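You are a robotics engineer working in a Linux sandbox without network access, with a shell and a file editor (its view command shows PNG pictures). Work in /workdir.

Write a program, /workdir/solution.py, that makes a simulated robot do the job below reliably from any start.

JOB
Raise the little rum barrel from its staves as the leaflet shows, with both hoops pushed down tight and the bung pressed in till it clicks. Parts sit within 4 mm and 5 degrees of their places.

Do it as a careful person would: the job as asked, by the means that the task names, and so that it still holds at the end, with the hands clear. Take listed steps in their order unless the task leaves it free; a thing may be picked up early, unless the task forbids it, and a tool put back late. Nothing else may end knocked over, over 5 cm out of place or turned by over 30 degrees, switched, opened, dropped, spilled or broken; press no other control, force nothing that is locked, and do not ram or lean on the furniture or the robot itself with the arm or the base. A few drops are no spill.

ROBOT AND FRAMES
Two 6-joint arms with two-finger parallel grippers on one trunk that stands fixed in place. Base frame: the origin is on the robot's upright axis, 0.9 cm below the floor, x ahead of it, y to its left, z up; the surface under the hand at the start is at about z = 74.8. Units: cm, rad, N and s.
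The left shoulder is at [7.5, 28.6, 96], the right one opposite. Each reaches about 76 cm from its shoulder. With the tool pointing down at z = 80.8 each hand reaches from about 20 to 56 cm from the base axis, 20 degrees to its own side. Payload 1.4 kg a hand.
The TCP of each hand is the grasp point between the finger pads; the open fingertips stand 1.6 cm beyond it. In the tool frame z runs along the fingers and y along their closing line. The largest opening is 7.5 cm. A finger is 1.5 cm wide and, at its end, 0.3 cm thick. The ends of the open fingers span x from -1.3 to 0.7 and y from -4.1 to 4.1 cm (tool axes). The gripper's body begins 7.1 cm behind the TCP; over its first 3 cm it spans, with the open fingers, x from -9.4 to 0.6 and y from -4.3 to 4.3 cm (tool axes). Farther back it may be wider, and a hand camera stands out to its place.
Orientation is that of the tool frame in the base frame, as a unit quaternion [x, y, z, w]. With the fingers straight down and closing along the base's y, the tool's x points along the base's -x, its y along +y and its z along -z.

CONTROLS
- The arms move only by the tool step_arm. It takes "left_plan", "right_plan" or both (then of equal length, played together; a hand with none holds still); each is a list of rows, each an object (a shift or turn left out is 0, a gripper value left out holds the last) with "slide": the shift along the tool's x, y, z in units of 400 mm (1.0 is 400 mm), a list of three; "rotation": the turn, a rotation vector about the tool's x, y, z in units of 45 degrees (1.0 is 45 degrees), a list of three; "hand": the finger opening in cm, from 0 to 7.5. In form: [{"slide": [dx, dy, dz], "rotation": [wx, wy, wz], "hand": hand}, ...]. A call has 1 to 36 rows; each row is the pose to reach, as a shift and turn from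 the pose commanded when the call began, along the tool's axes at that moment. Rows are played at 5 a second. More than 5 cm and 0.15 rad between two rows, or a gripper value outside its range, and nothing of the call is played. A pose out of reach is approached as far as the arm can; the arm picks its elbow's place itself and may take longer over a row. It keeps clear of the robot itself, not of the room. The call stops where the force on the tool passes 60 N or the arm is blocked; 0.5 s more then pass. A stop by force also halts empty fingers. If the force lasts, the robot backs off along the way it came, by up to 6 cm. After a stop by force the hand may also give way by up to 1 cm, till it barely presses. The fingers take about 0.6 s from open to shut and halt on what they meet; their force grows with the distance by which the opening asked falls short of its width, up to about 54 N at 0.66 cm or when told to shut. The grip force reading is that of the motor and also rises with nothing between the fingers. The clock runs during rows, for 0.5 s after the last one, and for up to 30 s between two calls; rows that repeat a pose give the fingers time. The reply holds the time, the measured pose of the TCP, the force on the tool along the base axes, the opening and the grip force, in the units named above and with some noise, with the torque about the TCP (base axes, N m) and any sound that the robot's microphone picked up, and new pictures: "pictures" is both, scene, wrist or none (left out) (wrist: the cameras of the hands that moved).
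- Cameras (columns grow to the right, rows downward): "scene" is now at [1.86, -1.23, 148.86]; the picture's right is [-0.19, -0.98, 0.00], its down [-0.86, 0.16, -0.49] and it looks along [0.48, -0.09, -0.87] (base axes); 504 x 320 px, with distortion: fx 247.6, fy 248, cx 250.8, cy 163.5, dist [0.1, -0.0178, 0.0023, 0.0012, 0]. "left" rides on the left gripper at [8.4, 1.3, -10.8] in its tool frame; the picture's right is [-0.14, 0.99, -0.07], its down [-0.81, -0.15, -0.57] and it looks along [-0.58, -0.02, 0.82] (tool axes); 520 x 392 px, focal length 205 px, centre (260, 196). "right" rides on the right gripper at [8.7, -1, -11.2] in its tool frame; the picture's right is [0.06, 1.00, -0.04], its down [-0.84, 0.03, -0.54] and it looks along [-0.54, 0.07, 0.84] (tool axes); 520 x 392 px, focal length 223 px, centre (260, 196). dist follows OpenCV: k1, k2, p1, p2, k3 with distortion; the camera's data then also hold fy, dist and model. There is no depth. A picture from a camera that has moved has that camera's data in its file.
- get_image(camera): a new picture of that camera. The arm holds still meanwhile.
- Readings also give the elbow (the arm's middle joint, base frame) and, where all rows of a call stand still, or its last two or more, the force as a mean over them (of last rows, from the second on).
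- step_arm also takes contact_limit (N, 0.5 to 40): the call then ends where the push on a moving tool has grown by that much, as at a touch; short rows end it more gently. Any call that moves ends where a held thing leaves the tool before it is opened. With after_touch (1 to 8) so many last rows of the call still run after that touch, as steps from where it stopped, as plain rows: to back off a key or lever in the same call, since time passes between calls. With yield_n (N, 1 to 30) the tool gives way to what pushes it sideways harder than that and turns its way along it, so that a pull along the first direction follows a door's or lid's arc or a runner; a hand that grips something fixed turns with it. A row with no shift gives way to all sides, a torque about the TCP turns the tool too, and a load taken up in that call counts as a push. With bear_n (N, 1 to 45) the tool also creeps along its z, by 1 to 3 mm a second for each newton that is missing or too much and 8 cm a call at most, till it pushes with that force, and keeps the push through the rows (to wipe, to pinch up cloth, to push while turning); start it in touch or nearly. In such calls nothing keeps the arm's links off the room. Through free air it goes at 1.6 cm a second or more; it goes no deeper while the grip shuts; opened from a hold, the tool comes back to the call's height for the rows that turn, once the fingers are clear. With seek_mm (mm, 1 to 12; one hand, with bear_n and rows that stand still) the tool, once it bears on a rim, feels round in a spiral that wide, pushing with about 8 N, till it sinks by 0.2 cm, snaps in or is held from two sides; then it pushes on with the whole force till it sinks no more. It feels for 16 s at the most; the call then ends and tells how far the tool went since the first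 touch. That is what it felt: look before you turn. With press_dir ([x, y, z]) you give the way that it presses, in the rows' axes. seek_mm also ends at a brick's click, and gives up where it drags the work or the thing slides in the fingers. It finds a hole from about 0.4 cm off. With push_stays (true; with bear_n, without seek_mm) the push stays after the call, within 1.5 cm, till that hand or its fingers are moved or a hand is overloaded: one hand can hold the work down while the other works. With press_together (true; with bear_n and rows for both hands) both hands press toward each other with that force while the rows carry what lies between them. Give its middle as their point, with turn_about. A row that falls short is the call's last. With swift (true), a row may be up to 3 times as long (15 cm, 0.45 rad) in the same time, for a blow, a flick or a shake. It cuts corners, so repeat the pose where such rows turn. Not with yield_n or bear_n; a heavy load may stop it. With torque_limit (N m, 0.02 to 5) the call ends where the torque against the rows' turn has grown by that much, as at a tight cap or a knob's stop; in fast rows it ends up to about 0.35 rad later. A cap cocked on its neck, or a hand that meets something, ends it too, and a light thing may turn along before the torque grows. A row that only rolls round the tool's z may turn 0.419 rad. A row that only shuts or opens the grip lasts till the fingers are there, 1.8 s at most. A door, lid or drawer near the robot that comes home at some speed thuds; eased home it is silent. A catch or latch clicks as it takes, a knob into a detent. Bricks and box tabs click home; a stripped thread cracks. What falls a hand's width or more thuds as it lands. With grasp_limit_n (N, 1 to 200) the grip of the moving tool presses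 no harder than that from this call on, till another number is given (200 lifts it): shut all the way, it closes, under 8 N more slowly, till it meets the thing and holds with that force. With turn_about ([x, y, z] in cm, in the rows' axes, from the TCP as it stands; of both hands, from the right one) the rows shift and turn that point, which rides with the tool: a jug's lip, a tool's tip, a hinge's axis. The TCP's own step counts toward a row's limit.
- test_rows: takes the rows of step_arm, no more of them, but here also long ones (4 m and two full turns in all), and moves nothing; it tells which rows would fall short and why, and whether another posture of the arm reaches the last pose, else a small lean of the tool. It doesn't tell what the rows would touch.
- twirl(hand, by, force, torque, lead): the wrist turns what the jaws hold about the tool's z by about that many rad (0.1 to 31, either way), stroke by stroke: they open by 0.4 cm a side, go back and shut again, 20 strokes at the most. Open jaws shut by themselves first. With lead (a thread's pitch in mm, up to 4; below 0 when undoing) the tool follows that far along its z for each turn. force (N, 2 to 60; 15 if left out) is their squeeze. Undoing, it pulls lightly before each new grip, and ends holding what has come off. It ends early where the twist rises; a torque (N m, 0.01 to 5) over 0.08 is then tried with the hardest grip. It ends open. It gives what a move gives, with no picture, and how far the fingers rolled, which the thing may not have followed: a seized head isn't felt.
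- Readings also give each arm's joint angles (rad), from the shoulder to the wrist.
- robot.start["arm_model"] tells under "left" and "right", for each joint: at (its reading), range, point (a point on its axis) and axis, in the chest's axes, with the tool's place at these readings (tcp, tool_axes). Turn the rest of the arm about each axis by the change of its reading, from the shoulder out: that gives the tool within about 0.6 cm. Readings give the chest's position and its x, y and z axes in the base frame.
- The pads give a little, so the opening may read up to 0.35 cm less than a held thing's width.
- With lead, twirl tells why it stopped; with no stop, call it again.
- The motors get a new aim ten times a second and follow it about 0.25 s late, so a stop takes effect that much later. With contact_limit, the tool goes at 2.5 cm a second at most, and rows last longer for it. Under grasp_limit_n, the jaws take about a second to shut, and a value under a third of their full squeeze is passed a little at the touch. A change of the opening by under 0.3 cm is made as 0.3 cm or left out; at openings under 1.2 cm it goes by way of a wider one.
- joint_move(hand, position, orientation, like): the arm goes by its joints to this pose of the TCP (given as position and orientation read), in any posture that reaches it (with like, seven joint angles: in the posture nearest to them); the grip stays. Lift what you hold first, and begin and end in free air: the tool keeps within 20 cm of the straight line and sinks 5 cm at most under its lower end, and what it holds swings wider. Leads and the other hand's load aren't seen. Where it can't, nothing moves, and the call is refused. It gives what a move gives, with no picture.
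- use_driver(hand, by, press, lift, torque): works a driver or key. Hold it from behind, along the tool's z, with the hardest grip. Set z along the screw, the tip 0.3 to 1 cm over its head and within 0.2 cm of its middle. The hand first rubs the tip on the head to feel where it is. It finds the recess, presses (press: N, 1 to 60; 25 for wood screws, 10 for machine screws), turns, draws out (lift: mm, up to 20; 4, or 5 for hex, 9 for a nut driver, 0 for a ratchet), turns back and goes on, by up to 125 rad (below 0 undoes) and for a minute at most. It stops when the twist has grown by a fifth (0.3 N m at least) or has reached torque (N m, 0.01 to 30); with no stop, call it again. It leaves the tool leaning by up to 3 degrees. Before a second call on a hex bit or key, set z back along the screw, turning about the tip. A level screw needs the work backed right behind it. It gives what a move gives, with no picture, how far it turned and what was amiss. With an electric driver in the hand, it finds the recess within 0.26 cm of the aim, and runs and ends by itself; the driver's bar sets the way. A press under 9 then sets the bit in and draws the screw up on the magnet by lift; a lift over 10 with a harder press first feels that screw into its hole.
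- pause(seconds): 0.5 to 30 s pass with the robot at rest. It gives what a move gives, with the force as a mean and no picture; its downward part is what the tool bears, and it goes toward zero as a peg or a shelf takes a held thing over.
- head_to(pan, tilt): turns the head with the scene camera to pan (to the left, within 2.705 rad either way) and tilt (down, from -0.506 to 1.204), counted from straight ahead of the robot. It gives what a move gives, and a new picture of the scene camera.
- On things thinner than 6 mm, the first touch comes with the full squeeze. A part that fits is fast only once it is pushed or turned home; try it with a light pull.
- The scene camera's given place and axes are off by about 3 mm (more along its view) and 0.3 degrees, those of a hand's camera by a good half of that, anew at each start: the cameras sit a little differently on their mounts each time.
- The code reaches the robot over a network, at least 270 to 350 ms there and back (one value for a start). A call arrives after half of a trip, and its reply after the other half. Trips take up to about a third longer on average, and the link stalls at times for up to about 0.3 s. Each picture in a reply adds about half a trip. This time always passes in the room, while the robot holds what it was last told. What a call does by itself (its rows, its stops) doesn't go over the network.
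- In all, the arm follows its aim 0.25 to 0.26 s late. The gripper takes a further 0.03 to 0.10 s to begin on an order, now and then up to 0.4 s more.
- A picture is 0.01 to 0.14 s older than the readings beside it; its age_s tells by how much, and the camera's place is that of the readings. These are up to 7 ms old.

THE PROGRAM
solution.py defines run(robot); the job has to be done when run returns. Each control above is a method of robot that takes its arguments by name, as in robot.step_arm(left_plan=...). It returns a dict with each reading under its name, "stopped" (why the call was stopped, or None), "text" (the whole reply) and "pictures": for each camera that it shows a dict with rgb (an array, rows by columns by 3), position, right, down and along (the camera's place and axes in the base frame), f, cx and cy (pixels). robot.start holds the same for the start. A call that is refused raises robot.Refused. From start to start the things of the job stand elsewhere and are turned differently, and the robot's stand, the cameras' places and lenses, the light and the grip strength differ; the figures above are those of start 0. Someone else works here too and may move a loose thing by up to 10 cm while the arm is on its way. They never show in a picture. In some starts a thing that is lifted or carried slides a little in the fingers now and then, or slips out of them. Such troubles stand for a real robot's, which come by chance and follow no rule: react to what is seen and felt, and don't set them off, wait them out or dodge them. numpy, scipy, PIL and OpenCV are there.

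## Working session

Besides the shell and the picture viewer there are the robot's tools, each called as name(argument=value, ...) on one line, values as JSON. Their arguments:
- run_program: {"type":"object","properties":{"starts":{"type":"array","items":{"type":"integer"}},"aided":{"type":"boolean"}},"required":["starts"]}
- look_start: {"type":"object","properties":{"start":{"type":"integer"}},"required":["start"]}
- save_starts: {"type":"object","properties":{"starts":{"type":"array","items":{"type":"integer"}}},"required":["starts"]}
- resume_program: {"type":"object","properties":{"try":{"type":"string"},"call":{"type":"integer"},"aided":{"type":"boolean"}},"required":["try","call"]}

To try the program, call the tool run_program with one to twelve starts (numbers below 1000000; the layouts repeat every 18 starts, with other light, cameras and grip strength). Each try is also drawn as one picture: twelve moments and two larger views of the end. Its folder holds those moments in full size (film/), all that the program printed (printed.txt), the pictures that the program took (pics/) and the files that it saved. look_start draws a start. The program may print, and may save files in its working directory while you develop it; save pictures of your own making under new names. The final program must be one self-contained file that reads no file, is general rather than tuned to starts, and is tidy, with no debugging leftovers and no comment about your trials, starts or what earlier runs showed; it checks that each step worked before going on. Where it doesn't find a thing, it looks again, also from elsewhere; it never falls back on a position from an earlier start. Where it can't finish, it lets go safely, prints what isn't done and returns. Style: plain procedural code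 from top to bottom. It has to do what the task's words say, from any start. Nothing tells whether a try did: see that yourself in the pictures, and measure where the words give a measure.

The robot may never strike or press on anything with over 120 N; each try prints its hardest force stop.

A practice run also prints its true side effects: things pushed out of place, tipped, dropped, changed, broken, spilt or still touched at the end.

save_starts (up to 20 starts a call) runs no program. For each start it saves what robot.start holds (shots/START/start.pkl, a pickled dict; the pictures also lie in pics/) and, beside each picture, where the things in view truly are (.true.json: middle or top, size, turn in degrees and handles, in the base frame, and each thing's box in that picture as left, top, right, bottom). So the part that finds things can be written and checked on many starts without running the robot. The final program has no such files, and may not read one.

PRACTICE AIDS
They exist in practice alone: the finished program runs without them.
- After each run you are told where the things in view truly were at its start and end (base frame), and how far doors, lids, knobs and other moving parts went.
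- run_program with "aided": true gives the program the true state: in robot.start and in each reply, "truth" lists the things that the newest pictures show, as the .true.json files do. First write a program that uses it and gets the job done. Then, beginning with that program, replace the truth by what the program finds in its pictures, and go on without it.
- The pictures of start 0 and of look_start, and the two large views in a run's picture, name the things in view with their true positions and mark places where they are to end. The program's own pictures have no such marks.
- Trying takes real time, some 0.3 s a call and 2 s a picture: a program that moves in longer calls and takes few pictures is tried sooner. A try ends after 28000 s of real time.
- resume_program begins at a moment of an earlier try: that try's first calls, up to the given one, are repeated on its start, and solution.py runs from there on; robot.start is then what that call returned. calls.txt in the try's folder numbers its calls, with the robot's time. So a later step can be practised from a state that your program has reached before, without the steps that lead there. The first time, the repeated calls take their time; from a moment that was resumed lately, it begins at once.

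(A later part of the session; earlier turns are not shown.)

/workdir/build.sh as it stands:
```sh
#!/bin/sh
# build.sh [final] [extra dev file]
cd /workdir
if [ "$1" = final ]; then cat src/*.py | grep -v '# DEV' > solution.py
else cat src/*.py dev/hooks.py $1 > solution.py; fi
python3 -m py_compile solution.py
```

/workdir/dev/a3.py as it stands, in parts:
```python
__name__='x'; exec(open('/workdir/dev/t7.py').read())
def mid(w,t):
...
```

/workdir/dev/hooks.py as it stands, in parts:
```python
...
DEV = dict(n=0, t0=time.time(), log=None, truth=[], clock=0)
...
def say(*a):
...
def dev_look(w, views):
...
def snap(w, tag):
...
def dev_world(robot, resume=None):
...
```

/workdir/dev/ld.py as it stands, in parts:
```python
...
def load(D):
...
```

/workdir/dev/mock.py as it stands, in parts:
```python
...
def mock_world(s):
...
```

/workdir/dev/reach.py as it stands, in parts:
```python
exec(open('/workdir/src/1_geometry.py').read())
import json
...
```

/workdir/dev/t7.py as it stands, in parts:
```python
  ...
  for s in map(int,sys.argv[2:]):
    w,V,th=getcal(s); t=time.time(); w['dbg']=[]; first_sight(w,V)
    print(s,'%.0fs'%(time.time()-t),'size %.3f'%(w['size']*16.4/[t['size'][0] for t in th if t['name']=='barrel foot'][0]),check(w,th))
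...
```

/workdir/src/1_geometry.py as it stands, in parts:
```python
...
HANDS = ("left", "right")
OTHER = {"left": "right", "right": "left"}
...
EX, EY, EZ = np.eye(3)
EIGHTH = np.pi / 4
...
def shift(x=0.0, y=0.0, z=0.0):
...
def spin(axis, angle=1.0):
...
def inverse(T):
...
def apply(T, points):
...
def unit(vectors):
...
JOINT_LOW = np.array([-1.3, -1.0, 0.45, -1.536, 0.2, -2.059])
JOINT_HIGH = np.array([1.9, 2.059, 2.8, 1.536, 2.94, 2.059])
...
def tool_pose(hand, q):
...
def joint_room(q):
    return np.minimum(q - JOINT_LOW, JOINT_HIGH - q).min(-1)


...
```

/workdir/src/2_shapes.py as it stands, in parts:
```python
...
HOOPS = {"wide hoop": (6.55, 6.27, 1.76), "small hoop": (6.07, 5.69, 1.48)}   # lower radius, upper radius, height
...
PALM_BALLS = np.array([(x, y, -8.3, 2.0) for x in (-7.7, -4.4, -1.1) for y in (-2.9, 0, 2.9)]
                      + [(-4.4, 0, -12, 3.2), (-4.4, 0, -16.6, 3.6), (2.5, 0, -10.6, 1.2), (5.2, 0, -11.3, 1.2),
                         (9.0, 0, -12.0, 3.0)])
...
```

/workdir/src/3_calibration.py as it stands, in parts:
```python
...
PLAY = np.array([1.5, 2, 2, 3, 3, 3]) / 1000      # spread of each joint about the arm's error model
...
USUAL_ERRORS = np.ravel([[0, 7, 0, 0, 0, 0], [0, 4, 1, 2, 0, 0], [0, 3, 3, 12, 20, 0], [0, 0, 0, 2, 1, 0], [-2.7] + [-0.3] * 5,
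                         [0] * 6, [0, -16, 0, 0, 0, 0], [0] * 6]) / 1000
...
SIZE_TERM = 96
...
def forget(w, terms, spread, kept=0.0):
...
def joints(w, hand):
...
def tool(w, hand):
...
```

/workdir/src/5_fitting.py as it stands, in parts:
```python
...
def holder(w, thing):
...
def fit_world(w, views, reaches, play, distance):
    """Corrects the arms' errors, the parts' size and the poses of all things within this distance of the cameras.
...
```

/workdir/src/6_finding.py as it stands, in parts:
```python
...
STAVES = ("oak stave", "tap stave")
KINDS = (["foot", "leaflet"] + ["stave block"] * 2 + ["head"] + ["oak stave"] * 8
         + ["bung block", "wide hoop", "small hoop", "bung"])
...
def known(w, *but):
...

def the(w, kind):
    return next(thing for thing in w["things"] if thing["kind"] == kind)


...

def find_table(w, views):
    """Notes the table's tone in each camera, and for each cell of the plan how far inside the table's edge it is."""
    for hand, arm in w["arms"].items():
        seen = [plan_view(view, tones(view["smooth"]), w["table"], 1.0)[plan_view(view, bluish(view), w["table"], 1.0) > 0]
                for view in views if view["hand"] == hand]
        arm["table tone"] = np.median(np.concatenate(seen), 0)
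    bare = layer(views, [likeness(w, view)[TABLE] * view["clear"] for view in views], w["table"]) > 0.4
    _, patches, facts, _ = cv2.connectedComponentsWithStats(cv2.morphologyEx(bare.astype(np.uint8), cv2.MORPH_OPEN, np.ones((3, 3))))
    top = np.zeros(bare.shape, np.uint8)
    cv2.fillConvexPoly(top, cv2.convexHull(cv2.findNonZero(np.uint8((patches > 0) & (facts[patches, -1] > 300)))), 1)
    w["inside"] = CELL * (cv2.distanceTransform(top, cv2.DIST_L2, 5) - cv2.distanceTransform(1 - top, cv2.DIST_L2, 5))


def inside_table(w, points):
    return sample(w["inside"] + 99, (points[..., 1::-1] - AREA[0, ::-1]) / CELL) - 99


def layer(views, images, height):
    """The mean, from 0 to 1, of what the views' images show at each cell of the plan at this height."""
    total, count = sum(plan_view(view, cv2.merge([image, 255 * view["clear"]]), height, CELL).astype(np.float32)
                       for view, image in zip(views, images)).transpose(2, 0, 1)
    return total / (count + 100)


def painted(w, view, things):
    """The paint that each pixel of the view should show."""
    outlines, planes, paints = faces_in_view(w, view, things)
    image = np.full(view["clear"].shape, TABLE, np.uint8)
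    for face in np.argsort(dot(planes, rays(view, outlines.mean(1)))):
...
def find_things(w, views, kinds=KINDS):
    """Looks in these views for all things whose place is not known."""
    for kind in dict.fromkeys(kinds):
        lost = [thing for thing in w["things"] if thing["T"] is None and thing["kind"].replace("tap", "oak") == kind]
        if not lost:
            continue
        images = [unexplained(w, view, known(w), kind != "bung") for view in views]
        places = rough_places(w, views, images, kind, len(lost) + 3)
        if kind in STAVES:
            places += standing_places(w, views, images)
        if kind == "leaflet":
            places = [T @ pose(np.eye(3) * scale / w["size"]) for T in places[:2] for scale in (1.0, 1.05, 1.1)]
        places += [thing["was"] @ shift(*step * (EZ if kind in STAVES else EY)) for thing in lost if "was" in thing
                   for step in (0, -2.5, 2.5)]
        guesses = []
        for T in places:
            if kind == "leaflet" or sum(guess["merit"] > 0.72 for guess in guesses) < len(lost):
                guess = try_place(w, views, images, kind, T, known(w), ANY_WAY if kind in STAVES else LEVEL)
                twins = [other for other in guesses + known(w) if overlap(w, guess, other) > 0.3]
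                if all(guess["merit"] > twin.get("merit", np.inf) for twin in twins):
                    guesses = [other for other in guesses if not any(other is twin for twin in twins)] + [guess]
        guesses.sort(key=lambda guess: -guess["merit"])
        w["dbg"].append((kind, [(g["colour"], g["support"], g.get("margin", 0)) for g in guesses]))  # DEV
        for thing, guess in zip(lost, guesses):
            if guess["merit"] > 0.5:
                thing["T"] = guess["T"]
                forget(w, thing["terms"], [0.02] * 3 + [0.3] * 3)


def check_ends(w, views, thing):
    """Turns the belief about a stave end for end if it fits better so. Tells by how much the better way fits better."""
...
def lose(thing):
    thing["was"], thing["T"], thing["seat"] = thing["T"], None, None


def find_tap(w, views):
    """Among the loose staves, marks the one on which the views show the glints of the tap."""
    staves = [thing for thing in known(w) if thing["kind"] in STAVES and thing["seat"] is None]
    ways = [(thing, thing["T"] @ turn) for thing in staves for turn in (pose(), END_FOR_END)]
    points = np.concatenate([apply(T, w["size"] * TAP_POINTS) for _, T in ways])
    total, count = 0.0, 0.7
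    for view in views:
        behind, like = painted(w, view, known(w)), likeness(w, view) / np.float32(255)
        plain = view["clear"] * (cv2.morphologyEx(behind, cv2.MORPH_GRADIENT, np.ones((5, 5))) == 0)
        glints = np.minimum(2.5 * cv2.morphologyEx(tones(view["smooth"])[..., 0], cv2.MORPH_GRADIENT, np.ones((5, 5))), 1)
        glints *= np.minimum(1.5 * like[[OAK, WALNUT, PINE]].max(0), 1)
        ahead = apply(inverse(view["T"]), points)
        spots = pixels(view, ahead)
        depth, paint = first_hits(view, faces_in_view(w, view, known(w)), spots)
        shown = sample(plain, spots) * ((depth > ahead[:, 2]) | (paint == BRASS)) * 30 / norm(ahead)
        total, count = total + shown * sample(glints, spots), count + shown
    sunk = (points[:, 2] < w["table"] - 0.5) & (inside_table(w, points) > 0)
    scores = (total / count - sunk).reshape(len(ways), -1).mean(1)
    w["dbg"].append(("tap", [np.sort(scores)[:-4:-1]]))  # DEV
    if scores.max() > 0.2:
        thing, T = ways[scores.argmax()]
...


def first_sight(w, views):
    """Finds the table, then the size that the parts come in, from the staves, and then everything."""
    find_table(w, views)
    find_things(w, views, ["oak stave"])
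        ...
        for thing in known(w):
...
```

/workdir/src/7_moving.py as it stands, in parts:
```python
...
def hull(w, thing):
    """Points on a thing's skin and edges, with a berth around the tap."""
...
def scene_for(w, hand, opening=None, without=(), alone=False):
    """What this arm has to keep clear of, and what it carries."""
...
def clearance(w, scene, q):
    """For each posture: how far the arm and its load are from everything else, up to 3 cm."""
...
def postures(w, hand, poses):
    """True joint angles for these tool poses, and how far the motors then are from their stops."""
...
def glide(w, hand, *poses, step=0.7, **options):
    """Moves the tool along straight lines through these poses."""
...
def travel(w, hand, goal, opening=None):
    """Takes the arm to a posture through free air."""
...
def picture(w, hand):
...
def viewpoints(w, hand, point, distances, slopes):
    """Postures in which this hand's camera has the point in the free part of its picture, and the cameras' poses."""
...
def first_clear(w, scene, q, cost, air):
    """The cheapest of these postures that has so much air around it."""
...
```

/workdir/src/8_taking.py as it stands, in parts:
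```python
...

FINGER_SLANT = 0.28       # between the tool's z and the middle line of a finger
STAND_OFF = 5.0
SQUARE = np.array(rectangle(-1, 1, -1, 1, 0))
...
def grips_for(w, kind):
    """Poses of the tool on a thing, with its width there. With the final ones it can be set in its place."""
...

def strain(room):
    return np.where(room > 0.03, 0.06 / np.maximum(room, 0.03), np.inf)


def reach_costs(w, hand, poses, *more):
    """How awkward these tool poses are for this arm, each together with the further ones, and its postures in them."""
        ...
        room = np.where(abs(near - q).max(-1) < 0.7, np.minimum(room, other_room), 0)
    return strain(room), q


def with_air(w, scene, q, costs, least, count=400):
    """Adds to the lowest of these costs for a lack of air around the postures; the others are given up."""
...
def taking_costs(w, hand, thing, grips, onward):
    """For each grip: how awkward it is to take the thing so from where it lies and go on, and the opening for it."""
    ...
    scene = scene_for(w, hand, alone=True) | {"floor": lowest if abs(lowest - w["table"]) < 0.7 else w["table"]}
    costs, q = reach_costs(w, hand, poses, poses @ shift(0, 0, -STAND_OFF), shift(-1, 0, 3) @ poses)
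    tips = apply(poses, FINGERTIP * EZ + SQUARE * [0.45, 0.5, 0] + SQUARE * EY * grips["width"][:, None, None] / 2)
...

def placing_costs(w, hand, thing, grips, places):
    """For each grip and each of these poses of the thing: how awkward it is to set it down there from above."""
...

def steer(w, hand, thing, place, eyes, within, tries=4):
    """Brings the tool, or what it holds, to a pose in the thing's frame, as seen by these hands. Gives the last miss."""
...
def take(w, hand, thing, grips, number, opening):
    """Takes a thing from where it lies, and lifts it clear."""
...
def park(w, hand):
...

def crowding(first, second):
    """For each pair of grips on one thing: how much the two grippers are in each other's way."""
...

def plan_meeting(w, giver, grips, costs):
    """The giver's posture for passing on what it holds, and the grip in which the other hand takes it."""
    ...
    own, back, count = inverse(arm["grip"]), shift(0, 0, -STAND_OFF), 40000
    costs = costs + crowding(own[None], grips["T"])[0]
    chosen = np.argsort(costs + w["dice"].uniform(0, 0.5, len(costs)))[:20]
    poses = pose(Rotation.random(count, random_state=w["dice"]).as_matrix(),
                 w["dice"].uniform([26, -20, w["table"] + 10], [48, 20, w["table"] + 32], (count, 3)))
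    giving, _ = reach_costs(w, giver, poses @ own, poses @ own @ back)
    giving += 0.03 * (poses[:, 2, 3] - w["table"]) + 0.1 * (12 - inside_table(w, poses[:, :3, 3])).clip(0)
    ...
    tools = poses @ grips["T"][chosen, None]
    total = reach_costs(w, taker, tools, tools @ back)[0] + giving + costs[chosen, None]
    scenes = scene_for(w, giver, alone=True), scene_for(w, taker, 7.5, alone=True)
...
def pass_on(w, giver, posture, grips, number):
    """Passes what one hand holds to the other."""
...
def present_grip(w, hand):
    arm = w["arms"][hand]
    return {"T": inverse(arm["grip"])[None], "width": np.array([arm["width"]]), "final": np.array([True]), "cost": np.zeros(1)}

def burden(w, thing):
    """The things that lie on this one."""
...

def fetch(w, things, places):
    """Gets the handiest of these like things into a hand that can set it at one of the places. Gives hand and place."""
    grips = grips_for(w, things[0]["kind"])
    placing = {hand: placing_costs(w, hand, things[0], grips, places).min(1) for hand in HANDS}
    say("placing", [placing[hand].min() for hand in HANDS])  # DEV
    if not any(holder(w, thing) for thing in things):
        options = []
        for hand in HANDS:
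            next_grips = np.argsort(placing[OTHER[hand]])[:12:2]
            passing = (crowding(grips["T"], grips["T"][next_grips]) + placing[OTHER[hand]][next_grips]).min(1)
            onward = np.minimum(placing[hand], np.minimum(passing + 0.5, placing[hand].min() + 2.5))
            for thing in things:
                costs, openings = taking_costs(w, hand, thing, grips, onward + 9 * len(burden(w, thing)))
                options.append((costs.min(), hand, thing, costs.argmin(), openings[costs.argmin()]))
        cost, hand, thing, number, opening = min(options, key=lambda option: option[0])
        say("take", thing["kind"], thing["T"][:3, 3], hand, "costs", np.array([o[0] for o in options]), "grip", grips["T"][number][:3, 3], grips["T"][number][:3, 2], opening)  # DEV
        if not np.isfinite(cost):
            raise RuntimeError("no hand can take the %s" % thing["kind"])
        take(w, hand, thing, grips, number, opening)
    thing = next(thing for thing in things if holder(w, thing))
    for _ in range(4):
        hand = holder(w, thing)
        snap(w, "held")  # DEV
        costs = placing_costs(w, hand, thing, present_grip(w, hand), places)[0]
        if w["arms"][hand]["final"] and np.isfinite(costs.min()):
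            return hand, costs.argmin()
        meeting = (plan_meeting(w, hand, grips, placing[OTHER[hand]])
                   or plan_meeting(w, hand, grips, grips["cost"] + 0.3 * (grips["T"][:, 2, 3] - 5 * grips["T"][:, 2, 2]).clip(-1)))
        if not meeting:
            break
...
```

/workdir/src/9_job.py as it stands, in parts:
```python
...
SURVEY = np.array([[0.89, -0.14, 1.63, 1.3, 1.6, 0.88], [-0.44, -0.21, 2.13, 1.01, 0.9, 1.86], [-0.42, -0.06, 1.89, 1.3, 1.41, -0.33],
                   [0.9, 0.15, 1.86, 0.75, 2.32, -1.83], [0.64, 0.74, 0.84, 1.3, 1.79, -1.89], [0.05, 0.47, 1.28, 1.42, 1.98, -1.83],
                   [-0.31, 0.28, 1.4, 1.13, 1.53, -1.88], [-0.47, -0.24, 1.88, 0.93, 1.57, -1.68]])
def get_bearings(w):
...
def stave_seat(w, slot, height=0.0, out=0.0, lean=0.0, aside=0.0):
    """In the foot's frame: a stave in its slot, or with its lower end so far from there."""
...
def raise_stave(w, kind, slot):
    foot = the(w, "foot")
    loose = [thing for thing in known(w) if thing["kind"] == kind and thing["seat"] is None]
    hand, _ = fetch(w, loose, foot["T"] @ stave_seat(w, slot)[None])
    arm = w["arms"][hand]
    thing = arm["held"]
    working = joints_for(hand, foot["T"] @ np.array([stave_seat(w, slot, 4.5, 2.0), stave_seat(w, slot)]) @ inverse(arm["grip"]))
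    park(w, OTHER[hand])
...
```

```bash
cd /workdir && python3 - <<'E'
import re
p='src/6_finding.py'; s=open(p).read()
s=s.replace('''    thing["was"], thing["T"], thing["seat"] = thing["T"], None, None
''','''    thing.update(was=thing["T"], T=None, seat=None, kind=thing["kind"].replace("tap", "oak"))
''')
s=s.replace('''thing["T"] is None and thing["kind"].replace("tap", "oak") == kind]''','''thing["T"] is None and thing["kind"] == kind]''')
i=s.index('def first_sight')
s=s[:i]+'''def take_stock(w, views):
    """Checks the loose things against these views, and finds those that are missing or have been moved."""
    for round_number in range(3):
        fit_world(w, views, (4, 2), PLAY, 60)
        for thing in known(w, the(w, "leaflet")):
            least = 0.5 if thing["kind"] in HOOPS or thing["seat"] is not None else 0.73
            if round_number < 2 and thing["support"] < least and thing["shown"] > 40 and not holder(w, thing):
                lose(thing)
        if round_number == 2 or len(known(w)) == len(KINDS):
            break
        find_things(w, views)
    for thing in loose(w, *STAVES):
        check_ends(w, views, thing)
    if not any(thing["kind"] == "tap stave" for thing in w["things"]):
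        find_tap(w, views)


def find_size(w, views):
    """Finds the size that the parts come in, from the staves."""
    find_things(w, views, ["oak stave"])
    forget(w, [SIZE_TERM], 0.05)
    fit_world(w, views, (8, 6, 4, 3), PLAY / 3, 45)
    for thing in known(w):
        lose(thing)
'''
s=s.replace('''def the(w, kind):''','''def loose(w, *kinds):
    return [thing for thing in known(w) if thing["kind"] in kinds and thing["seat"] is None]


def the(w, kind):''')
s=s.replace('''    staves = [thing for thing in known(w) if thing["kind"] in STAVES and thing["seat"] is None]
    ways = [(thing, thing["T"] @ turn) for thing in staves for''','''    ways = [(thing, thing["T"] @ turn) for thing in loose(w, *STAVES) for''')
open(p,'w').write(s)
p='src/9_job.py'; s=open(p).read()
s=s.replace('''    first_sight(w, views)
    dev_look(w, views[3:5])  # DEV
''','''    find_table(w, views)
    find_size(w, views)
    find_things(w, views)
    take_stock(w, views)
    dev_look(w, views[3:5])  # DEV


def look_around(w):
    """Looks over the table from fresh places, also at where missing things last were."""
    views = []
    missing = [thing["was"][:3, 3] for thing in w["things"] if thing["T"] is None and "was" in thing]
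    for hand in HANDS:
        if w["arms"][hand]["held"]:
            continue
        scene, tour = scene_for(w, hand, 0), list((SURVEY + w["dice"].normal(0, 0.04, SURVEY.shape)))
        for point in missing[:2]:
            q, cameras = viewpoints(w, hand, np.r_[point[:2], w["table"]], (34, 40), (0.9, 1.2))
            high = tool_pose(hand, q)[:, 2, 3] > w["table"] + 20
            tour += [first_clear(w, scene, q[high], cameras[high, :3, 3] @ way, 3) for way in (EX, -EX + EY, -EX - EY)]
        for q in tour:
            if q is not None and clearance(w, scene, q)[0] > 2.5:
                travel(w, hand, q, 0)
                views.append(picture(w, hand))
        park(w, hand)
    take_stock(w, views)
    dev_look(w, views[3:5])  # DEV
    say("stock", " ".join("%s:%s" % (t["kind"][:4], "LOST" if t["T"] is None else "%d" % (100 * t["support"])) for t in w["things"]))  # DEV
''')
open(p,'w').write(s)
p='dev/t7.py'; s=open(p).read()
s=s.replace("first_sight(w,V)","find_table(w,V); find_size(w,V); find_things(w,V); take_stock(w,V)")
open(p,'w').write(s)
E
cat >> src/9_job.py <<'E'


def withdraw(w, hand):
    """Backs the hand off the straight way that gives it the most air, and parks it."""
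    scene, start = scene_for(w, hand), tool(w, hand)
    if clearance(w, scene, joints(w, hand))[0] < 1:
        ways = unit(np.array([EZ, -start[:3, 2], EZ - start[:3, 2], EZ - EX]))
        q, room = postures(w, hand, shift(*np.transpose(np.arange(1, 6)[:, None, None] * ways)) @ start)
        air = np.where(room.min(1) > 0, clearance(w, scene, q).reshape(room.shape).clip(max=1).sum(1), -99)
        glide(w, hand, shift(*5 * ways[air.argmax()]) @ start)
    park(w, hand)


def attempt(w, tries, step, *details):
    """Does a step of the job, and begins it anew after a trouble. Tells whether it was done."""
    for number in range(tries):
        try:
            for hand in sorted(HANDS, key=lambda hand: bool(w["arms"][hand]["held"])):
                withdraw(w, hand)
            if len(known(w)) < len(KINDS) or number % 2 == 0 < number:
                look_around(w)
            step(w, *details)
            return True
        except (RuntimeError, w["robot"].Refused) as trouble:
            say("TROUBLE", trouble, traceback.format_exc().count("File"), [l.split()[-1] for l in traceback.format_exc().split("\n") if "File" in l])  # DEV
            print("Trouble:", trouble)
    return False
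E
cat > dev/r1.py <<'E'
RESUME = ('018',306)
def run(robot):
    w = dev_world(robot, RESUME)
    try:
        if not RESUME:
            get_bearings(w)
            y = [t['yaw'] for t in robot.start['truth'] + DEV['truth'] if t['name'] == 'barrel foot'][0] - 90; F = the(w, 'foot')['T']
            the(w, 'foot')['T'] = F @ spin(EZ, EIGHTH * round((np.radians(y) - np.arctan2(F[1, 0], F[0, 0])) / EIGHTH))
            snap(w, 'found')
        for k in range(8):
            if not any(t['seat'] == k for t in w['things']):
                if not attempt(w, 3, raise_stave, STAVES[k == 0], k): return
                snap(w, 'stave %d' % k)
    except Exception:
        say(traceback.format_exc())
E
./build.sh dev/r1.py; grep -n '"hand"\|opening' src/9_job.py | head
```

```text
58:    set_fingers(w, hand, max(arm["width"], arm["opening"]) + gap)
```

resume_program(try="018_start15", call=306, aided=true)

```text
start 15: the program ran to its end; ended at 1047 s after 296 calls; force stops 0; side effects: cask stave is still touched; picture: runs/019_start15/film.png
truly, at the start (base frame, cm): barrel foot middle [41.9, -1.6, 77.1], turned -103.0 degrees; tap stave middle [26.6, 26.9, 76.1], turned 136.0 degrees; oak stave middle [58.6, 0.5, 75.7], turned 178.0 degrees; oak stave middle [24.4, 10.5, 75.7], turned 77.0 degrees; oak stave middle [52.4, 25.6, 75.7], turned 76.0 degrees; oak stave middle [48.6, -28.1, 75.7], turned -57.0 degrees; oak stave middle [28.5, -41.9, 75.7], turned 41.0 degrees; oak stave middle [28.8, -12.8, 75.7], turned -95.0 degrees; oak stave middle [59.1, -29.3, 76.5], turned -152.0 degrees; wide hoop middle [47.8, -40.3, 75.4], turned -76.0 degrees; small hoop middle [42.5, 43.4, 75.3], turned 172.0 degrees; barrel head middle [27.3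, -2.0, 75.7], turned -84.0 degrees; barrel bung middle [21.9, -15.8, 75.9], turned -93.0 degrees; bung block middle [35.4, -35.9, 75.6], turned -67.0 degrees; stave block middle [41.5, 20.3, 76.1], turned -111.0 degrees; stave block middle [45.1, -19.2, 76.1], turned -45.0 degrees
truly, at the end (base frame, cm): barrel foot middle [41.9, -1.6, 77.1], turned -103.0 degrees; tap stave middle [34.9, 0.1, 84.6], turned -104.0 degrees; oak stave middle [58.6, 0.5, 75.7], turned 178.0 degrees; oak stave middle [24.4, 10.5, 75.7], turned 77.0 degrees; oak stave middle [44.6, -6.3, 84.7], turned 30.0 degrees; oak stave middle [47.0, 2.9, 89.3], turned 127.0 degrees; oak stave middle [40.5, -6.9, 84.7], turned -15.0 degrees; oak stave middle [47.3, -3.0, 84.7], turned 76.0 degrees; oak stave middle [37.2, -4.4, 84.7], turned -60.0 degrees; wide hoop middle [47.8, -40.3, 75.4], turned -76.0 degrees; small hoop middle [42.5, 43.4, 75.3], turned 172.0 degrees; barrel head middle [27.3, -2.0, 75.7], turned -84.0 degrees; barrel bung middle [21.9, -15.8, 75.9], turned -93.0 degrees; stave block middle [41.5, 20.3, 76.1], turned -111.0 degrees; leaflet middle [74.6, -6.2, 88.6], turned -91.0 degrees; stave block middle [45.1, -19.2, 76.1], turned -45.0 degrees
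Trouble: the oak stave is not where it was thought to be
Trouble: out of the right arm's reach
Trouble: out of the right arm's reach
Trouble: out of the right arm's reach
```

```bash
cd /workdir && grep -E 'seated|SNAP st|take|pass|TROU|stock|placing' runs/019_start15/log.txt | cut -c1-200; tail -12 runs/019_start15/log.txt | cut -c1-170
```

```text
307 placing [0.74 0.64]
307 take oak stave [52.23 25.7  75.04] left costs [ inf  inf 3.16 6.11  inf 6.66  inf  inf  inf 5.9 ] grip [-1.28  0.   -5.17] [1. 0. 0.] 6.80
309 TROUBLE the oak stave is not where it was thought to be 5 ['attempt', 'raise_stave', 'fetch', 'take', 'confirm']
354 stock foot:89 leaf:0 stav:94 stav:97 head:96 tap :69 oak :80 oak :95 oak :72 oak :91 oak :94 oak :89 oak :83 bung:94 wide:69 smal:81 bung:78
354 placing [0.74 0.64]
354 take oak stave [58.18 29.64 75.04] left costs [ inf  inf 4.36 5.99  inf 6.69  inf  inf  inf 5.86] grip [-1.41 -0.21 -5.13] [0.98 0.2  0.  ] 6.80
363 pass left [ 0.05  0.27  1.99  0.37  0.91 -1.04] [-1.02 -0.6   6.52] [ 0.17  0.6  -0.78]
437 seated [ 0.59  2.23  0.37  0.19  0.04 -0.02]
438 SNAP stave 3 real 540 s, clock 688, cpu 12, size 0.993
439 placing [0.66 0.64]
439 take oak stave [ 28.76 -12.8   75.05] left costs [ inf  inf 5.84  inf 6.85  inf  inf 5.86] grip [-1.17  0.   -1.36] [1. 0. 0.] 5.80
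450 pass left [0.13 0.64 1.99 1.14 0.8  1.37] [-1.03 -0.56  6.59] [ 0.18  0.5  -0.85]
515 seated [-0.11  0.97 -0.3   0.07 -0.1  -0.  ]
516 SNAP stave 4 real 680 s, clock 824, cpu 25, size 0.993
517 placing [0.6  1.34]
517 take oak stave [ 48.69 -28.05  75.01] right costs [ inf  inf  inf 7.4   inf 6.56] grip [-1.27  0.    5.17] [1. 0. 0.] 5.80
528 pass right [0.71 0.98 0.96 0.55 0.7  0.67] [-0.24 -0.11 -3.03] [-0.03  0.98 -0.2 ]
544 pass left [-0.01 -0.23  2.31  0.55  1.19  1.53] [-1.08  0.32  6.8 ] [ 0.21 -0.04 -0.98]
573 TROUBLE out of the right arm's reach 4 ['attempt', 'raise_stave', 'steer', 'glide']
576 placing [0.6  1.41]
581 TROUBLE out of the right arm's reach 4 ['attempt', 'raise_stave', 'steer', 'glide']
597 stock foot:91 leaf:0 stav:96 stav:94 head:97 tap :86 oak :78 oak :94 oak :62 oak :95 oak :54 oak :94 oak :74 bung:0 wide:0 smal:81 bung:0
597 placing [0.6  1.43]
602 TROUBLE out of the right arm's reach 4 ['attempt', 'raise_stave', 'steer', 'glide']
595      . l [ 33.27  52.78 106.72] op 0.00 F [3 2 4] e [-1 -2  0  4 -4  2]
597      . l [ 32.88  42.96 106.19] op 0.00 F [-2  0 -3] e [-1 10 -3 -1 -4 -5]
597     look ll *oak  74/26 smal 81/825 stav 94/439 foot 91/654 tap  86/177
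597 stock foot:91 leaf:0 stav:96 stav:94 head:97 tap :86 oak :78 oak :94 oak :62 oak :95 oak :54 oak :94 oak :74 bung:0 wide:0 smal:81 bung:0
597 placing [0.6  1.43]
597 SNAP held real 868 s, clock 1027, cpu 34, size 0.993
598      . r [ 51.18  -0.29 103.96] op 1.47 F [-2 -1  0] e [ -94 -231  197 -328  -46 -521]
599      . r [46.28  2.94 96.11] op 1.47 F [2 2 2] e [   4  -92  179 -117  -30  -87]
600      . l [55.2   8.26 83.33] op 0.00 F [-6  0  1] e [-1 -2  4 -4  2 -1]
602     look lr *oak  94/124 foot 91/407 oak  93/118 oak  95/159 oak  46/87
602 SNAP insert real 884 s, clock 1046, cpu 35, size 0.993
602 TROUBLE out of the right arm's reach 4 ['attempt', 'raise_stave', 'steer', 'glide']
```

```bash
cd /workdir && cat > dev/b1.py <<'E'
exec(open('/workdir/dev/ld.py').read())
w=pickle.load(open('runs/019_start15/snap602.pkl','rb')); F=the(w,'foot')['T']; a=w['arms']['right']
print(a['errors'][:6], a['read'], joints(w,'right'))
for p in [(4.5,2,0),(3.6,1,.04),(3.3,.25,.04),(1.7,.2,.03),(0,0,0)]:
    print(*postures(w,'right',F@stave_seat(w,5,*p)@inverse(a['grip'])))
G=grips_for(w,'oak stave'); g=G['T'][G['final']]; print(len(G['T']))
for h in HANDS: w['arms'][h]['errors']=USUAL_ERRORS.copy()
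for x in range(30,62,3):
    row=[]
    for y in (0,5,10,15):
        F=shift(x,y,74.8); R=[]
        for s in np.arange(0,8,.25):
            R.append([np.min([postures(w,h,F@stave_seat(w,s,*p)@g)[1] for p in [(4.5,2,0),(3.3,.25,.04),(0,0,0)]],0).max() for h in HANDS])
        R=np.array(R); row.append('%5.2f/%3d%%'%(R.max(1).min(),100*(R.min(1)>.12).mean()))
    print(x,*row)
E
python3 dev/b1.py; sed -n '/^56[0-9] /p;/^57[0-3] /p' runs/019_start15/log.txt | cut -c1-150
```

```text
[-0.01  0.01 -0.   -0.1  -0.02  0.03] [0.6  0.93 0.56 1.5  1.59 1.49] [0.61 0.85 0.71 1.34 1.59 1.54]
[0.6  0.91 0.6  1.41 1.62 1.62] -0.042106113042754245
[0.6  0.95 0.57 1.44 1.62 1.62] -0.08092498100700163
[0.6  0.87 0.72 1.37 1.62 1.62] -0.006123922580272723
[0.6  0.82 0.88 1.25 1.62 1.62] 0.11724328505757509
[0.6  0.74 1.09 1.09 1.62 1.62] 0.28608618063821156
4120
30  0.69/ 87%  0.63/ 87%  0.57/ 84%  0.50/ 71%
33  0.72/ 87%  0.66/ 87%  0.59/ 78%  0.53/ 68%
36  0.67/ 81%  0.71/ 78%  0.64/ 75%  0.60/ 68%
39  0.66/ 81%  0.70/ 75%  0.65/ 68%  0.61/ 59%
42  0.64/ 75%  0.68/ 71%  0.64/ 62%  0.59/ 53%
45  0.60/ 62%  0.64/ 59%  0.63/ 56%  0.42/ 43%
48  0.52/ 50%  0.56/ 50%  0.45/ 43%  0.23/ 34%
51  0.19/ 50%  0.35/ 37%  0.03/ 34% -0.21/ 21%
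54 -0.21/ 28% -0.21/ 28% -0.21/ 21% -0.21/ 12%
57 -0.21/ 18% -0.21/ 18% -0.21/ 15% -0.21/  0%
60 -0.21/  6% -0.21/  9% -0.21/  0% -0.21/  0%
560     look lr *oak  90/113 foot 93/185 oak  96/118 stav 93/100
560   steer right miss 0.18 [ 0.18  0.04 -0.04] [-0.17  0.08  0.14]
561      . r [ 35.75  11.62 101.06] op 3.84 F [ 0 -1  0] e [-2  1  1  3 -1 -2]
563     look lr *oak  90/115 foot 92/185 oak  96/118 stav 93/100
563   steer right miss 0.18 [ 0.17  0.03 -0.03] [-0.14  0.13  0.16]
564      . r [ 35.76  11.72 101.13] op 1.50 F [3 0 1] e [ 0  1  0 -2  3  5]
565      . l [36.39 20.03 96.01] op 3.24 F [ 3  0 -1] e [-3  5  1  4  5 -5]
566      . l [ 34.08  21.91 100.12] op 3.24 F [ 0  0 -2] e [-2 -3  1  3 -1 -5]
568     look lr *oak  91/161 tap  55/35 oak  97/114 stav 89/122 oak  63/27
568 SNAP held real 768 s, clock 915, cpu 30, size 0.993
569      . l [ 32.74  42.97 106.17] op 3.24 F [-2 -3 -3] e [-3  9 -1  3 -3  1]
570      . r [46.39  2.71 95.52] op 1.50 F [-2 -1 -1] e [   5  -79  179 -113  -16  -84] right hand out of reach, approached as far as the arm can: row
571      . l [52.25 10.45 90.36] op 3.24 F [-5  1  0] e [-1  2 -1  2 -1 -1]
573     look lr *oak  93/139 stav 95/26 foot 90/414 oak  90/73 tap  84/189
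573 SNAP insert real 784 s, clock 934, cpu 31, size 0.993
573 TROUBLE out of the right arm's reach 4 ['attempt', 'raise_stave', 'steer', 'glide']
```

```bash
cd /workdir && python3 - <<'E'
p='src/1_geometry.py'; s=open(p).read()
s=s.replace('''    return np.minimum(q - JOINT_LOW, JOINT_HIGH - q).min(-1)
''','''    """How far the joints are from their stops. The last of the elbow's way counts less, as it adds little reach."""
    elbow = q[..., 2] - JOINT_LOW[2]
    return np.minimum(np.minimum(q - JOINT_LOW, JOINT_HIGH - q).min(-1), elbow * (0.25 + 0.6 * abs(elbow)))
''')
open(p,'w').write(s)
p='src/8_taking.py'; s=open(p).read()
s=s.replace('''FINGER_SLANT = 0.28       # between the tool's z and the middle line of a finger
''','')
s=s.replace('''def strain(room):
    return np.where(room > 0.03, 0.06 / np.maximum(room, 0.03), np.inf)


def reach_costs(w, hand, poses, *more):''','''def reach_costs(w, hand, least, poses, *more):''')
s=s.replace('''    return strain(room), q
''','''    return np.where(room > least, 0.08 / np.maximum(room, 0.03), np.inf), q
''')
s=s.replace("reach_costs(w, hand, poses, poses @ shift(0, 0, -STAND_OFF)","reach_costs(w, hand, 0.02, poses, poses @ shift(0, 0, -STAND_OFF)")
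s=s.replace("reach_costs(w, giver, poses","reach_costs(w, giver, 0.1, poses").replace("reach_costs(w, taker, tools","reach_costs(w, taker, 0.1, tools")
i=s.index('def placing_costs'); j=s.index('def steer')
s=s[:i]+'''def hovering(thing):
    """In a thing's frame: where it is held before it is set down."""
    return shift(1.5, 0, 4.5) if thing["kind"] in STAVES else shift(0, 0, 3)


def placing_costs(w, hand, thing, grips, places, least_room):
    """For each grip and each of these poses of the thing: how awkward it is to set it down there from above."""
    poses, above = ((T @ grips["T"][:, None]).reshape(-1, 4, 4) for T in (places, places @ hovering(thing)))
    costs, q = reach_costs(w, hand, least_room, poses, above, poses @ shift(0, 0, -3.5))
    costs += np.repeat(np.where(grips["final"], grips["cost"], np.inf), len(places))
    scene = scene_for(w, hand, grips["width"][grips["final"]].max(initial=0) + 0.6, [thing], alone=True) | {"load": np.zeros((0, 3))}
    return with_air(w, scene, q, costs, -0.1).reshape(-1, len(places))


'''+s[j:]
i=s.index('def crowding'); j=s.index('def plan_meeting')
s=s[:i]+'''def crowding(many, one):
    """For each of many grips on a thing: how much that gripper and one in the other grip are in each other's way."""
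    balls = np.r_[PALM_BALLS, [(0, 0, 0.6, 1), (-0.8, 0, -1.4, 1.7), (-2, 0, -4.4, 2.8)]]
    gaps = (cdist(apply(many, balls[:, :3]).reshape(-1, 3), apply(one, balls[:, :3])) - balls[:, 3]).min(1)
    gaps = (gaps.reshape(len(many), -1) - balls[:, 3]).min(1)
    return np.where(gaps > 1, 2 / gaps.clip(1, 4), np.inf)


def onward_costs(w, thing, grips, places):
    """For each hand and grip: how awkward it is to get the thing to one of the places, from hand to hand if need be."""
    placing = onward = {hand: placing_costs(w, hand, thing, grips, places, 0.12).min(1) for hand in HANDS}
    firm = np.flatnonzero((grips["cost"] < grips["cost"].min() + 0.2) | grips["final"])
    passing = np.array([crowding(grips["T"], grips["T"][k]) + grips["cost"][k] + 0.7 for k in firm])
    for _ in range(2 * (thing["kind"] != "foot")):
        onward = {hand: np.minimum(placing[hand], (passing + onward[OTHER[hand]][firm, None]).min(0)) for hand in HANDS}
    say("placing", [placing[hand].min() for hand in HANDS])  # DEV
    return onward


'''+s[j:]
s=s.replace('''def plan_meeting(w, giver, grips, costs):''','''def plan_meeting(w, giver, grips, costs, variety):''')
s=s.replace('''    costs = costs + crowding(own[None], grips["T"])[0]
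    chosen = np.argsort(costs + w["dice"].uniform(0, 0.5, len(costs)))[:20]''','''    costs = costs + crowding(grips["T"], own) + np.where(grips["final"], 0, 3 * grips["cost"])
    chosen = np.argsort(costs + w["dice"].uniform(0, variety, len(costs)))[:20]''')
s=s.replace('''"final": np.array([True])''','''"final": np.array([arm["final"]])''')
i=s.index('def fetch')
s=s[:i]+'''def fetch(w, things, places):
    """Gets the handiest of these like things into a hand that can set it at one of the places. Gives hand and place."""
    grips = grips_for(w, things[0]["kind"])
    onward = onward_costs(w, things[0], grips, places)
    if not any(holder(w, thing) for thing in things):
        options = []
        for hand in HANDS:
            for thing in things:
                costs, openings = taking_costs(w, hand, thing, grips, onward[hand] + 9 * len(burden(w, thing)))
                options.append((costs.min(), hand, thing, costs.argmin(), openings[costs.argmin()]))
        cost, hand, thing, number, opening = min(options, key=lambda option: option[0])
        say("take", thing["kind"], thing["T"][:3, 3], hand, "costs", np.array([o[0] for o in options]), "grip", grips["T"][number][:3, 3], grips["T"][number][:3, 2], opening)  # DEV
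        if not np.isfinite(cost):
            raise RuntimeError("no hand can take the %s" % thing["kind"])
        take(w, hand, thing, grips, number, opening)
    thing = next(thing for thing in things if holder(w, thing))
    for _ in range(4):
        hand = holder(w, thing)
        snap(w, "held")  # DEV
        costs = placing_costs(w, hand, thing, present_grip(w, hand), places, 0.05)[0]
        if np.isfinite(costs.min()):
            return hand, costs.argmin()
        meeting = plan_meeting(w, hand, grips, onward[OTHER[hand]], 0.5) or plan_meeting(w, hand, grips, onward[OTHER[hand]], 6)
        if not meeting:
            break
        say("pass", hand, meeting[0], grips["T"][meeting[1]][:3, 3], grips["T"][meeting[1]][:3, 2])  # DEV
        pass_on(w, hand, meeting[0], grips, meeting[1])
    raise RuntimeError("no hand can bring the %s to its place" % thing["kind"])
'''
open(p,'w').write(s)
p='src/9_job.py'; s=open(p).read()
s=s.replace('''    loose = [thing for thing in known(w) if thing["kind"] == kind and thing["seat"] is None]
    hand, _ = fetch(w, loose,''','''    hand, _ = fetch(w, loose(w, kind),''')
s=s.replace("stave_seat(w, slot, 4.5, 2.0)","stave_seat(w, slot, 4.5, 1.5)")
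open(p,'w').write(s)
E
sed -i "s/^RESUME = .*/RESUME = ('019',516)/" dev/r1.py; ./build.sh dev/r1.py; head -3 runs/019_start15/calls.txt; tail -1 runs/019_start15/calls.txt; grep '^570 \|^598 ' runs/019_start15/log.txt
```

```text
1 1.0 s joint_move
2 2.2 s joint_move
3 4.1 s joint_move
602 1047.0 s get_image
570      . r [46.39  2.71 95.52] op 1.50 F [-2 -1 -1] e [   5  -79  179 -113  -16  -84] right hand out of reach, approached as far as the arm can: row 31 (row 31: joint 4 at its end (1 is at the shoulder); short by 0.8 cm and 0.105 rad)
598      . r [ 51.18  -0.29 103.96] op 1.47 F [-2 -1  0] e [ -94 -231  197 -328  -46 -521]
```

resume_program(try="019_start15", call=516, aided=true)

```text
start 15: the program ran to its end; ended at 912 s after 27 calls; force stops 0; side effects: none; picture: runs/020_start15/film.png
truly, at the start (base frame, cm): barrel foot middle [41.9, -1.6, 77.1], turned -103.0 degrees; tap stave middle [26.6, 26.9, 76.1], turned 136.0 degrees; oak stave middle [58.6, 0.5, 75.7], turned 178.0 degrees; oak stave middle [24.4, 10.5, 75.7], turned 77.0 degrees; oak stave middle [52.4, 25.6, 75.7], turned 76.0 degrees; oak stave middle [48.6, -28.1, 75.7], turned -57.0 degrees; oak stave middle [28.5, -41.9, 75.7], turned 41.0 degrees; oak stave middle [28.8, -12.8, 75.7], turned -95.0 degrees; oak stave middle [59.1, -29.3, 76.5], turned -152.0 degrees; wide hoop middle [47.8, -40.3, 75.4], turned -76.0 degrees; small hoop middle [42.5, 43.4, 75.3], turned 172.0 degrees; barrel head middle [27.3, -2.0, 75.7], turned -84.0 degrees; barrel bung middle [21.9, -15.8, 75.9], turned -93.0 degrees; bung block middle [35.4, -35.9, 75.6], turned -67.0 degrees; stave block middle [41.5, 20.3, 76.1], turned -111.0 degrees; stave block middle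 [45.1, -19.2, 76.1], turned -45.0 degrees
truly, at the end (base frame, cm): barrel foot middle [41.9, -1.6, 77.1], turned -103.0 degrees; tap stave middle [34.9, 0.1, 84.6], turned -104.0 degrees; oak stave middle [58.6, 0.5, 75.7], turned 178.0 degrees; oak stave middle [24.4, 10.5, 75.7], turned 77.0 degrees; oak stave middle [44.6, -6.3, 84.7], turned 30.0 degrees; oak stave middle [48.6, -28.1, 75.7], turned -57.0 degrees; oak stave middle [40.5, -6.9, 84.7], turned -15.0 degrees; oak stave middle [47.3, -3.0, 84.7], turned 76.0 degrees; oak stave middle [37.2, -4.4, 84.7], turned -60.0 degrees; wide hoop middle [47.8, -40.3, 75.4], turned -76.0 degrees; small hoop middle [42.5, 43.4, 75.3], turned 172.0 degrees; barrel head middle [27.3, -2.0, 75.7], turned -84.0 degrees; barrel bung middle [21.9, -15.8, 75.9], turned -93.0 degrees; bung block middle [35.4, -35.9, 75.6], turned -67.0 degrees; stave block middle [41.5, 20.3, 76.1], turned -111.0 degrees; stave block middle [45.1, -19.2, 76.1], turned -45.0 degrees
Trouble: no hand can take the oak stave
Trouble: no hand can take the oak stave
Trouble: no hand can take the oak stave
```

```bash
cd /workdir && cat > dev/why.py <<'E'
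exec(open('/workdir/dev/mock.py').read())
def why(w,thing,onward=None):
    grips=grips_for(w,thing['kind']); out=[]
    for hand in HANDS:
        poses, lowest = thing["T"] @ grips["T"], hull(w, thing)[:, 2].min()
        c,q=reach_costs(w, hand, .02, poses); c2,q=reach_costs(w, hand, .02, poses, poses @ shift(0, 0, -STAND_OFF), shift(-1, 0, 3) @ poses)
        down=poses[:,2,2]<0
        t,_=taking_costs(w,hand,thing,grips,0*c.clip(0,1))
        out.append('%s reach %d/%d take %d %.1f'%(hand[0],(np.isfinite(c)&down).sum(),(np.isfinite(c2)&down).sum(),np.isfinite(t).sum(),t.min())+('' if onward is None else ' onw %.1f'%(t+onward[hand]).min()))
    print(thing['kind'],thing['T'][:3,3],'x',thing['T'][:3,0],'z',thing['T'][:3,2],*out)
if __name__=='__main__':
    w=pickle.load(open('runs/019_start15/snap516.pkl','rb')); F=the(w,'foot')['T']; L=loose(w,*STAVES)
    on=onward_costs(w,L[0],grips_for(w,'oak stave'),F@stave_seat(w,5)[None])
    print({h:np.isfinite(on[h]).mean() for h in HANDS})
    for t in L: why(w,t,on)
E
python3 dev/why.py
```

```text
0 placing [0.67  inf]
{'left': np.float64(0.9383495145631068), 'right': np.float64(0.5733009708737864)}
oak stave [24.34 10.44 75.1 ] x [-0.02  0.   -1.  ] z [ 0.97 -0.23 -0.02] l reach 633/566 take 0 inf onw inf r reach 1304/1115 take 2 3.6 onw inf
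oak stave [58.47  0.57 75.  ] x [-0.02 -0.01 -1.  ] z [ 0.03  1.   -0.01] l reach 366/311 take 0 inf onw inf r reach 355/296 take 0 inf onw inf
oak stave [ 48.69 -28.05  75.01] x [ 0.   -0.11 -0.99] z [-0.84 -0.54  0.05] l reach 75/75 take 0 inf onw inf r reach 657/590 take 24 2.8 onw inf
```

```bash
cd /workdir && cat > dev/why2.py <<'E'
__name__='x'; exec(open('/workdir/dev/why.py').read())
def best(w,t):
    g=grips_for(w,t['kind']); return min(taking_costs(w,h,t,g,0)[0].min() for h in HANDS)
for s in map(int,sys.argv[1:]):
    w,th=mock_world(s); L=[t for t in th if t['name']=='leaflet']; out=[]
    if s in (2,7): the(w,'leaflet')['T']=shift(*L[0]['centre'][:2],w['table'])@spin(EZ,np.radians(L[0]['yaw']+90))@shift(-9)
    parts=[t for t in known(w) if not t['kind'].endswith(('block','leaflet'))]
    for t in parts:
        b=best(w,t)
        if b>4:
            keep=[(o,o['T']) for o in parts if o is not t and o['kind']!='foot']
            for o,_ in keep: o['T']=None
            b2=best(w,t)
            keep+=[(o,o['T']) for o in known(w,t)]
            for o,_ in keep: o['T']=None
            b3=best(w,t)
            for o,T in keep: o['T']=T
            out.append('   %s %s up%.1f yaw%d: %.1f %.1f %.1f'%(t['kind'],np.round(t['T'][:3,3]-[0,0,w['table']]),t['T'][2,0],np.degrees(np.arctan2(t['T'][1,2],t['T'][0,2])),b,b2,b3))
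    print(s,'foot',np.round(the(w,'foot')['T'][:2,3]),'\n'+'\n'.join(out))
E
python3 dev/why2.py 0 1 2 3 4 5 6 7 8 > /tmp/a.txt 2>&1 & python3 dev/why2.py 9 10 11 12 13 14 15 16 17 > /tmp/b.txt 2>&1; wait; cat /tmp/a.txt /tmp/b.txt | grep -v '^$'
```

```text
0 foot [ 49. -12.] 
   oak stave [61. -9.  1.] up-1.0 yaw129: inf inf 1.3
   oak stave [66. -0.  1.] up-1.0 yaw-141: inf inf 2.7
1 foot [48. -3.] 
   oak stave [62.  9.  1.] up-1.0 yaw168: 5.5 5.5 5.5
Traceback (most recent call last):
  File "/workdir/dev/why2.py", line 6, in <module>
    if s in (2,7): the(w,'leaflet')['T']=shift(*L[0]['centre'][:2],w['table'])@spin(EZ,np.radians(L[0]['yaw']+90))@shift(-9)
                                                ~^^^
IndexError: list index out of range
9 foot [55. 10.] 
   oak stave [65. 40.  1.] up-1.0 yaw-7: 4.1 4.1 4.1
   oak stave [39. 36.  1.] up-1.0 yaw-2: inf 3.6 1.9
10 foot [ 50. -12.] 
   oak stave [65.  5.  1.] up-1.0 yaw108: inf inf inf
   oak stave [64. -4.  1.] up-1.0 yaw116: inf inf inf
   oak stave [ 63. -40.   0.] up-1.0 yaw47: 4.3 4.2 4.2
11 foot [47. -7.] 
   oak stave [ 64. -10.   1.] up-1.0 yaw-88: inf inf inf
   oak stave [62. 16.  1.] up-1.0 yaw97: inf inf inf
   oak stave [32. 19.  1.] up-1.0 yaw5: inf 1.7 1.7
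   oak stave [63.  4.  1.] up-1.0 yaw17: inf inf 4.3
12 foot [51. -9.] 
   oak stave [ 63. -14.   0.] up-1.0 yaw73: inf 3.6 2.8
   tap stave [68. 13.  2.] up1.0 yaw88: inf inf inf
13 foot [ 57. -16.] 
   oak stave [64.  5.  0.] up-1.0 yaw79: inf inf inf
   oak stave [ 62. -38.   0.] up-1.0 yaw88: 5.4 5.4 5.4
14 foot [59. -0.] 
   oak stave [66. 24.  1.] up-1.0 yaw105: inf inf inf
15 foot [42. -2.] 
   oak stave [58.  1.  1.] up-1.0 yaw88: inf inf inf
16 foot [41.  0.] 
   oak stave [55. 12.  1.] up-1.0 yaw69: inf inf 2.4
   oak stave [60. -5.  1.] up-1.0 yaw-104: inf 6.0 4.1
   oak stave [ 58. -14.   2.] up-1.0 yaw174: inf 1.0 0.8
   oak stave [22. 28.  1.] up-1.0 yaw165: inf 1.7 1.7
17 foot [52. -8.] 
   head [ 34. -10.   0.] up0.0 yaw-123: inf 1.3 1.3
   oak stave [64. 10.  1.] up-1.0 yaw110: inf 4.6 3.9
   oak stave [ 58. -18.   3.] up-0.8 yaw-159: inf 1.2 1.0
```

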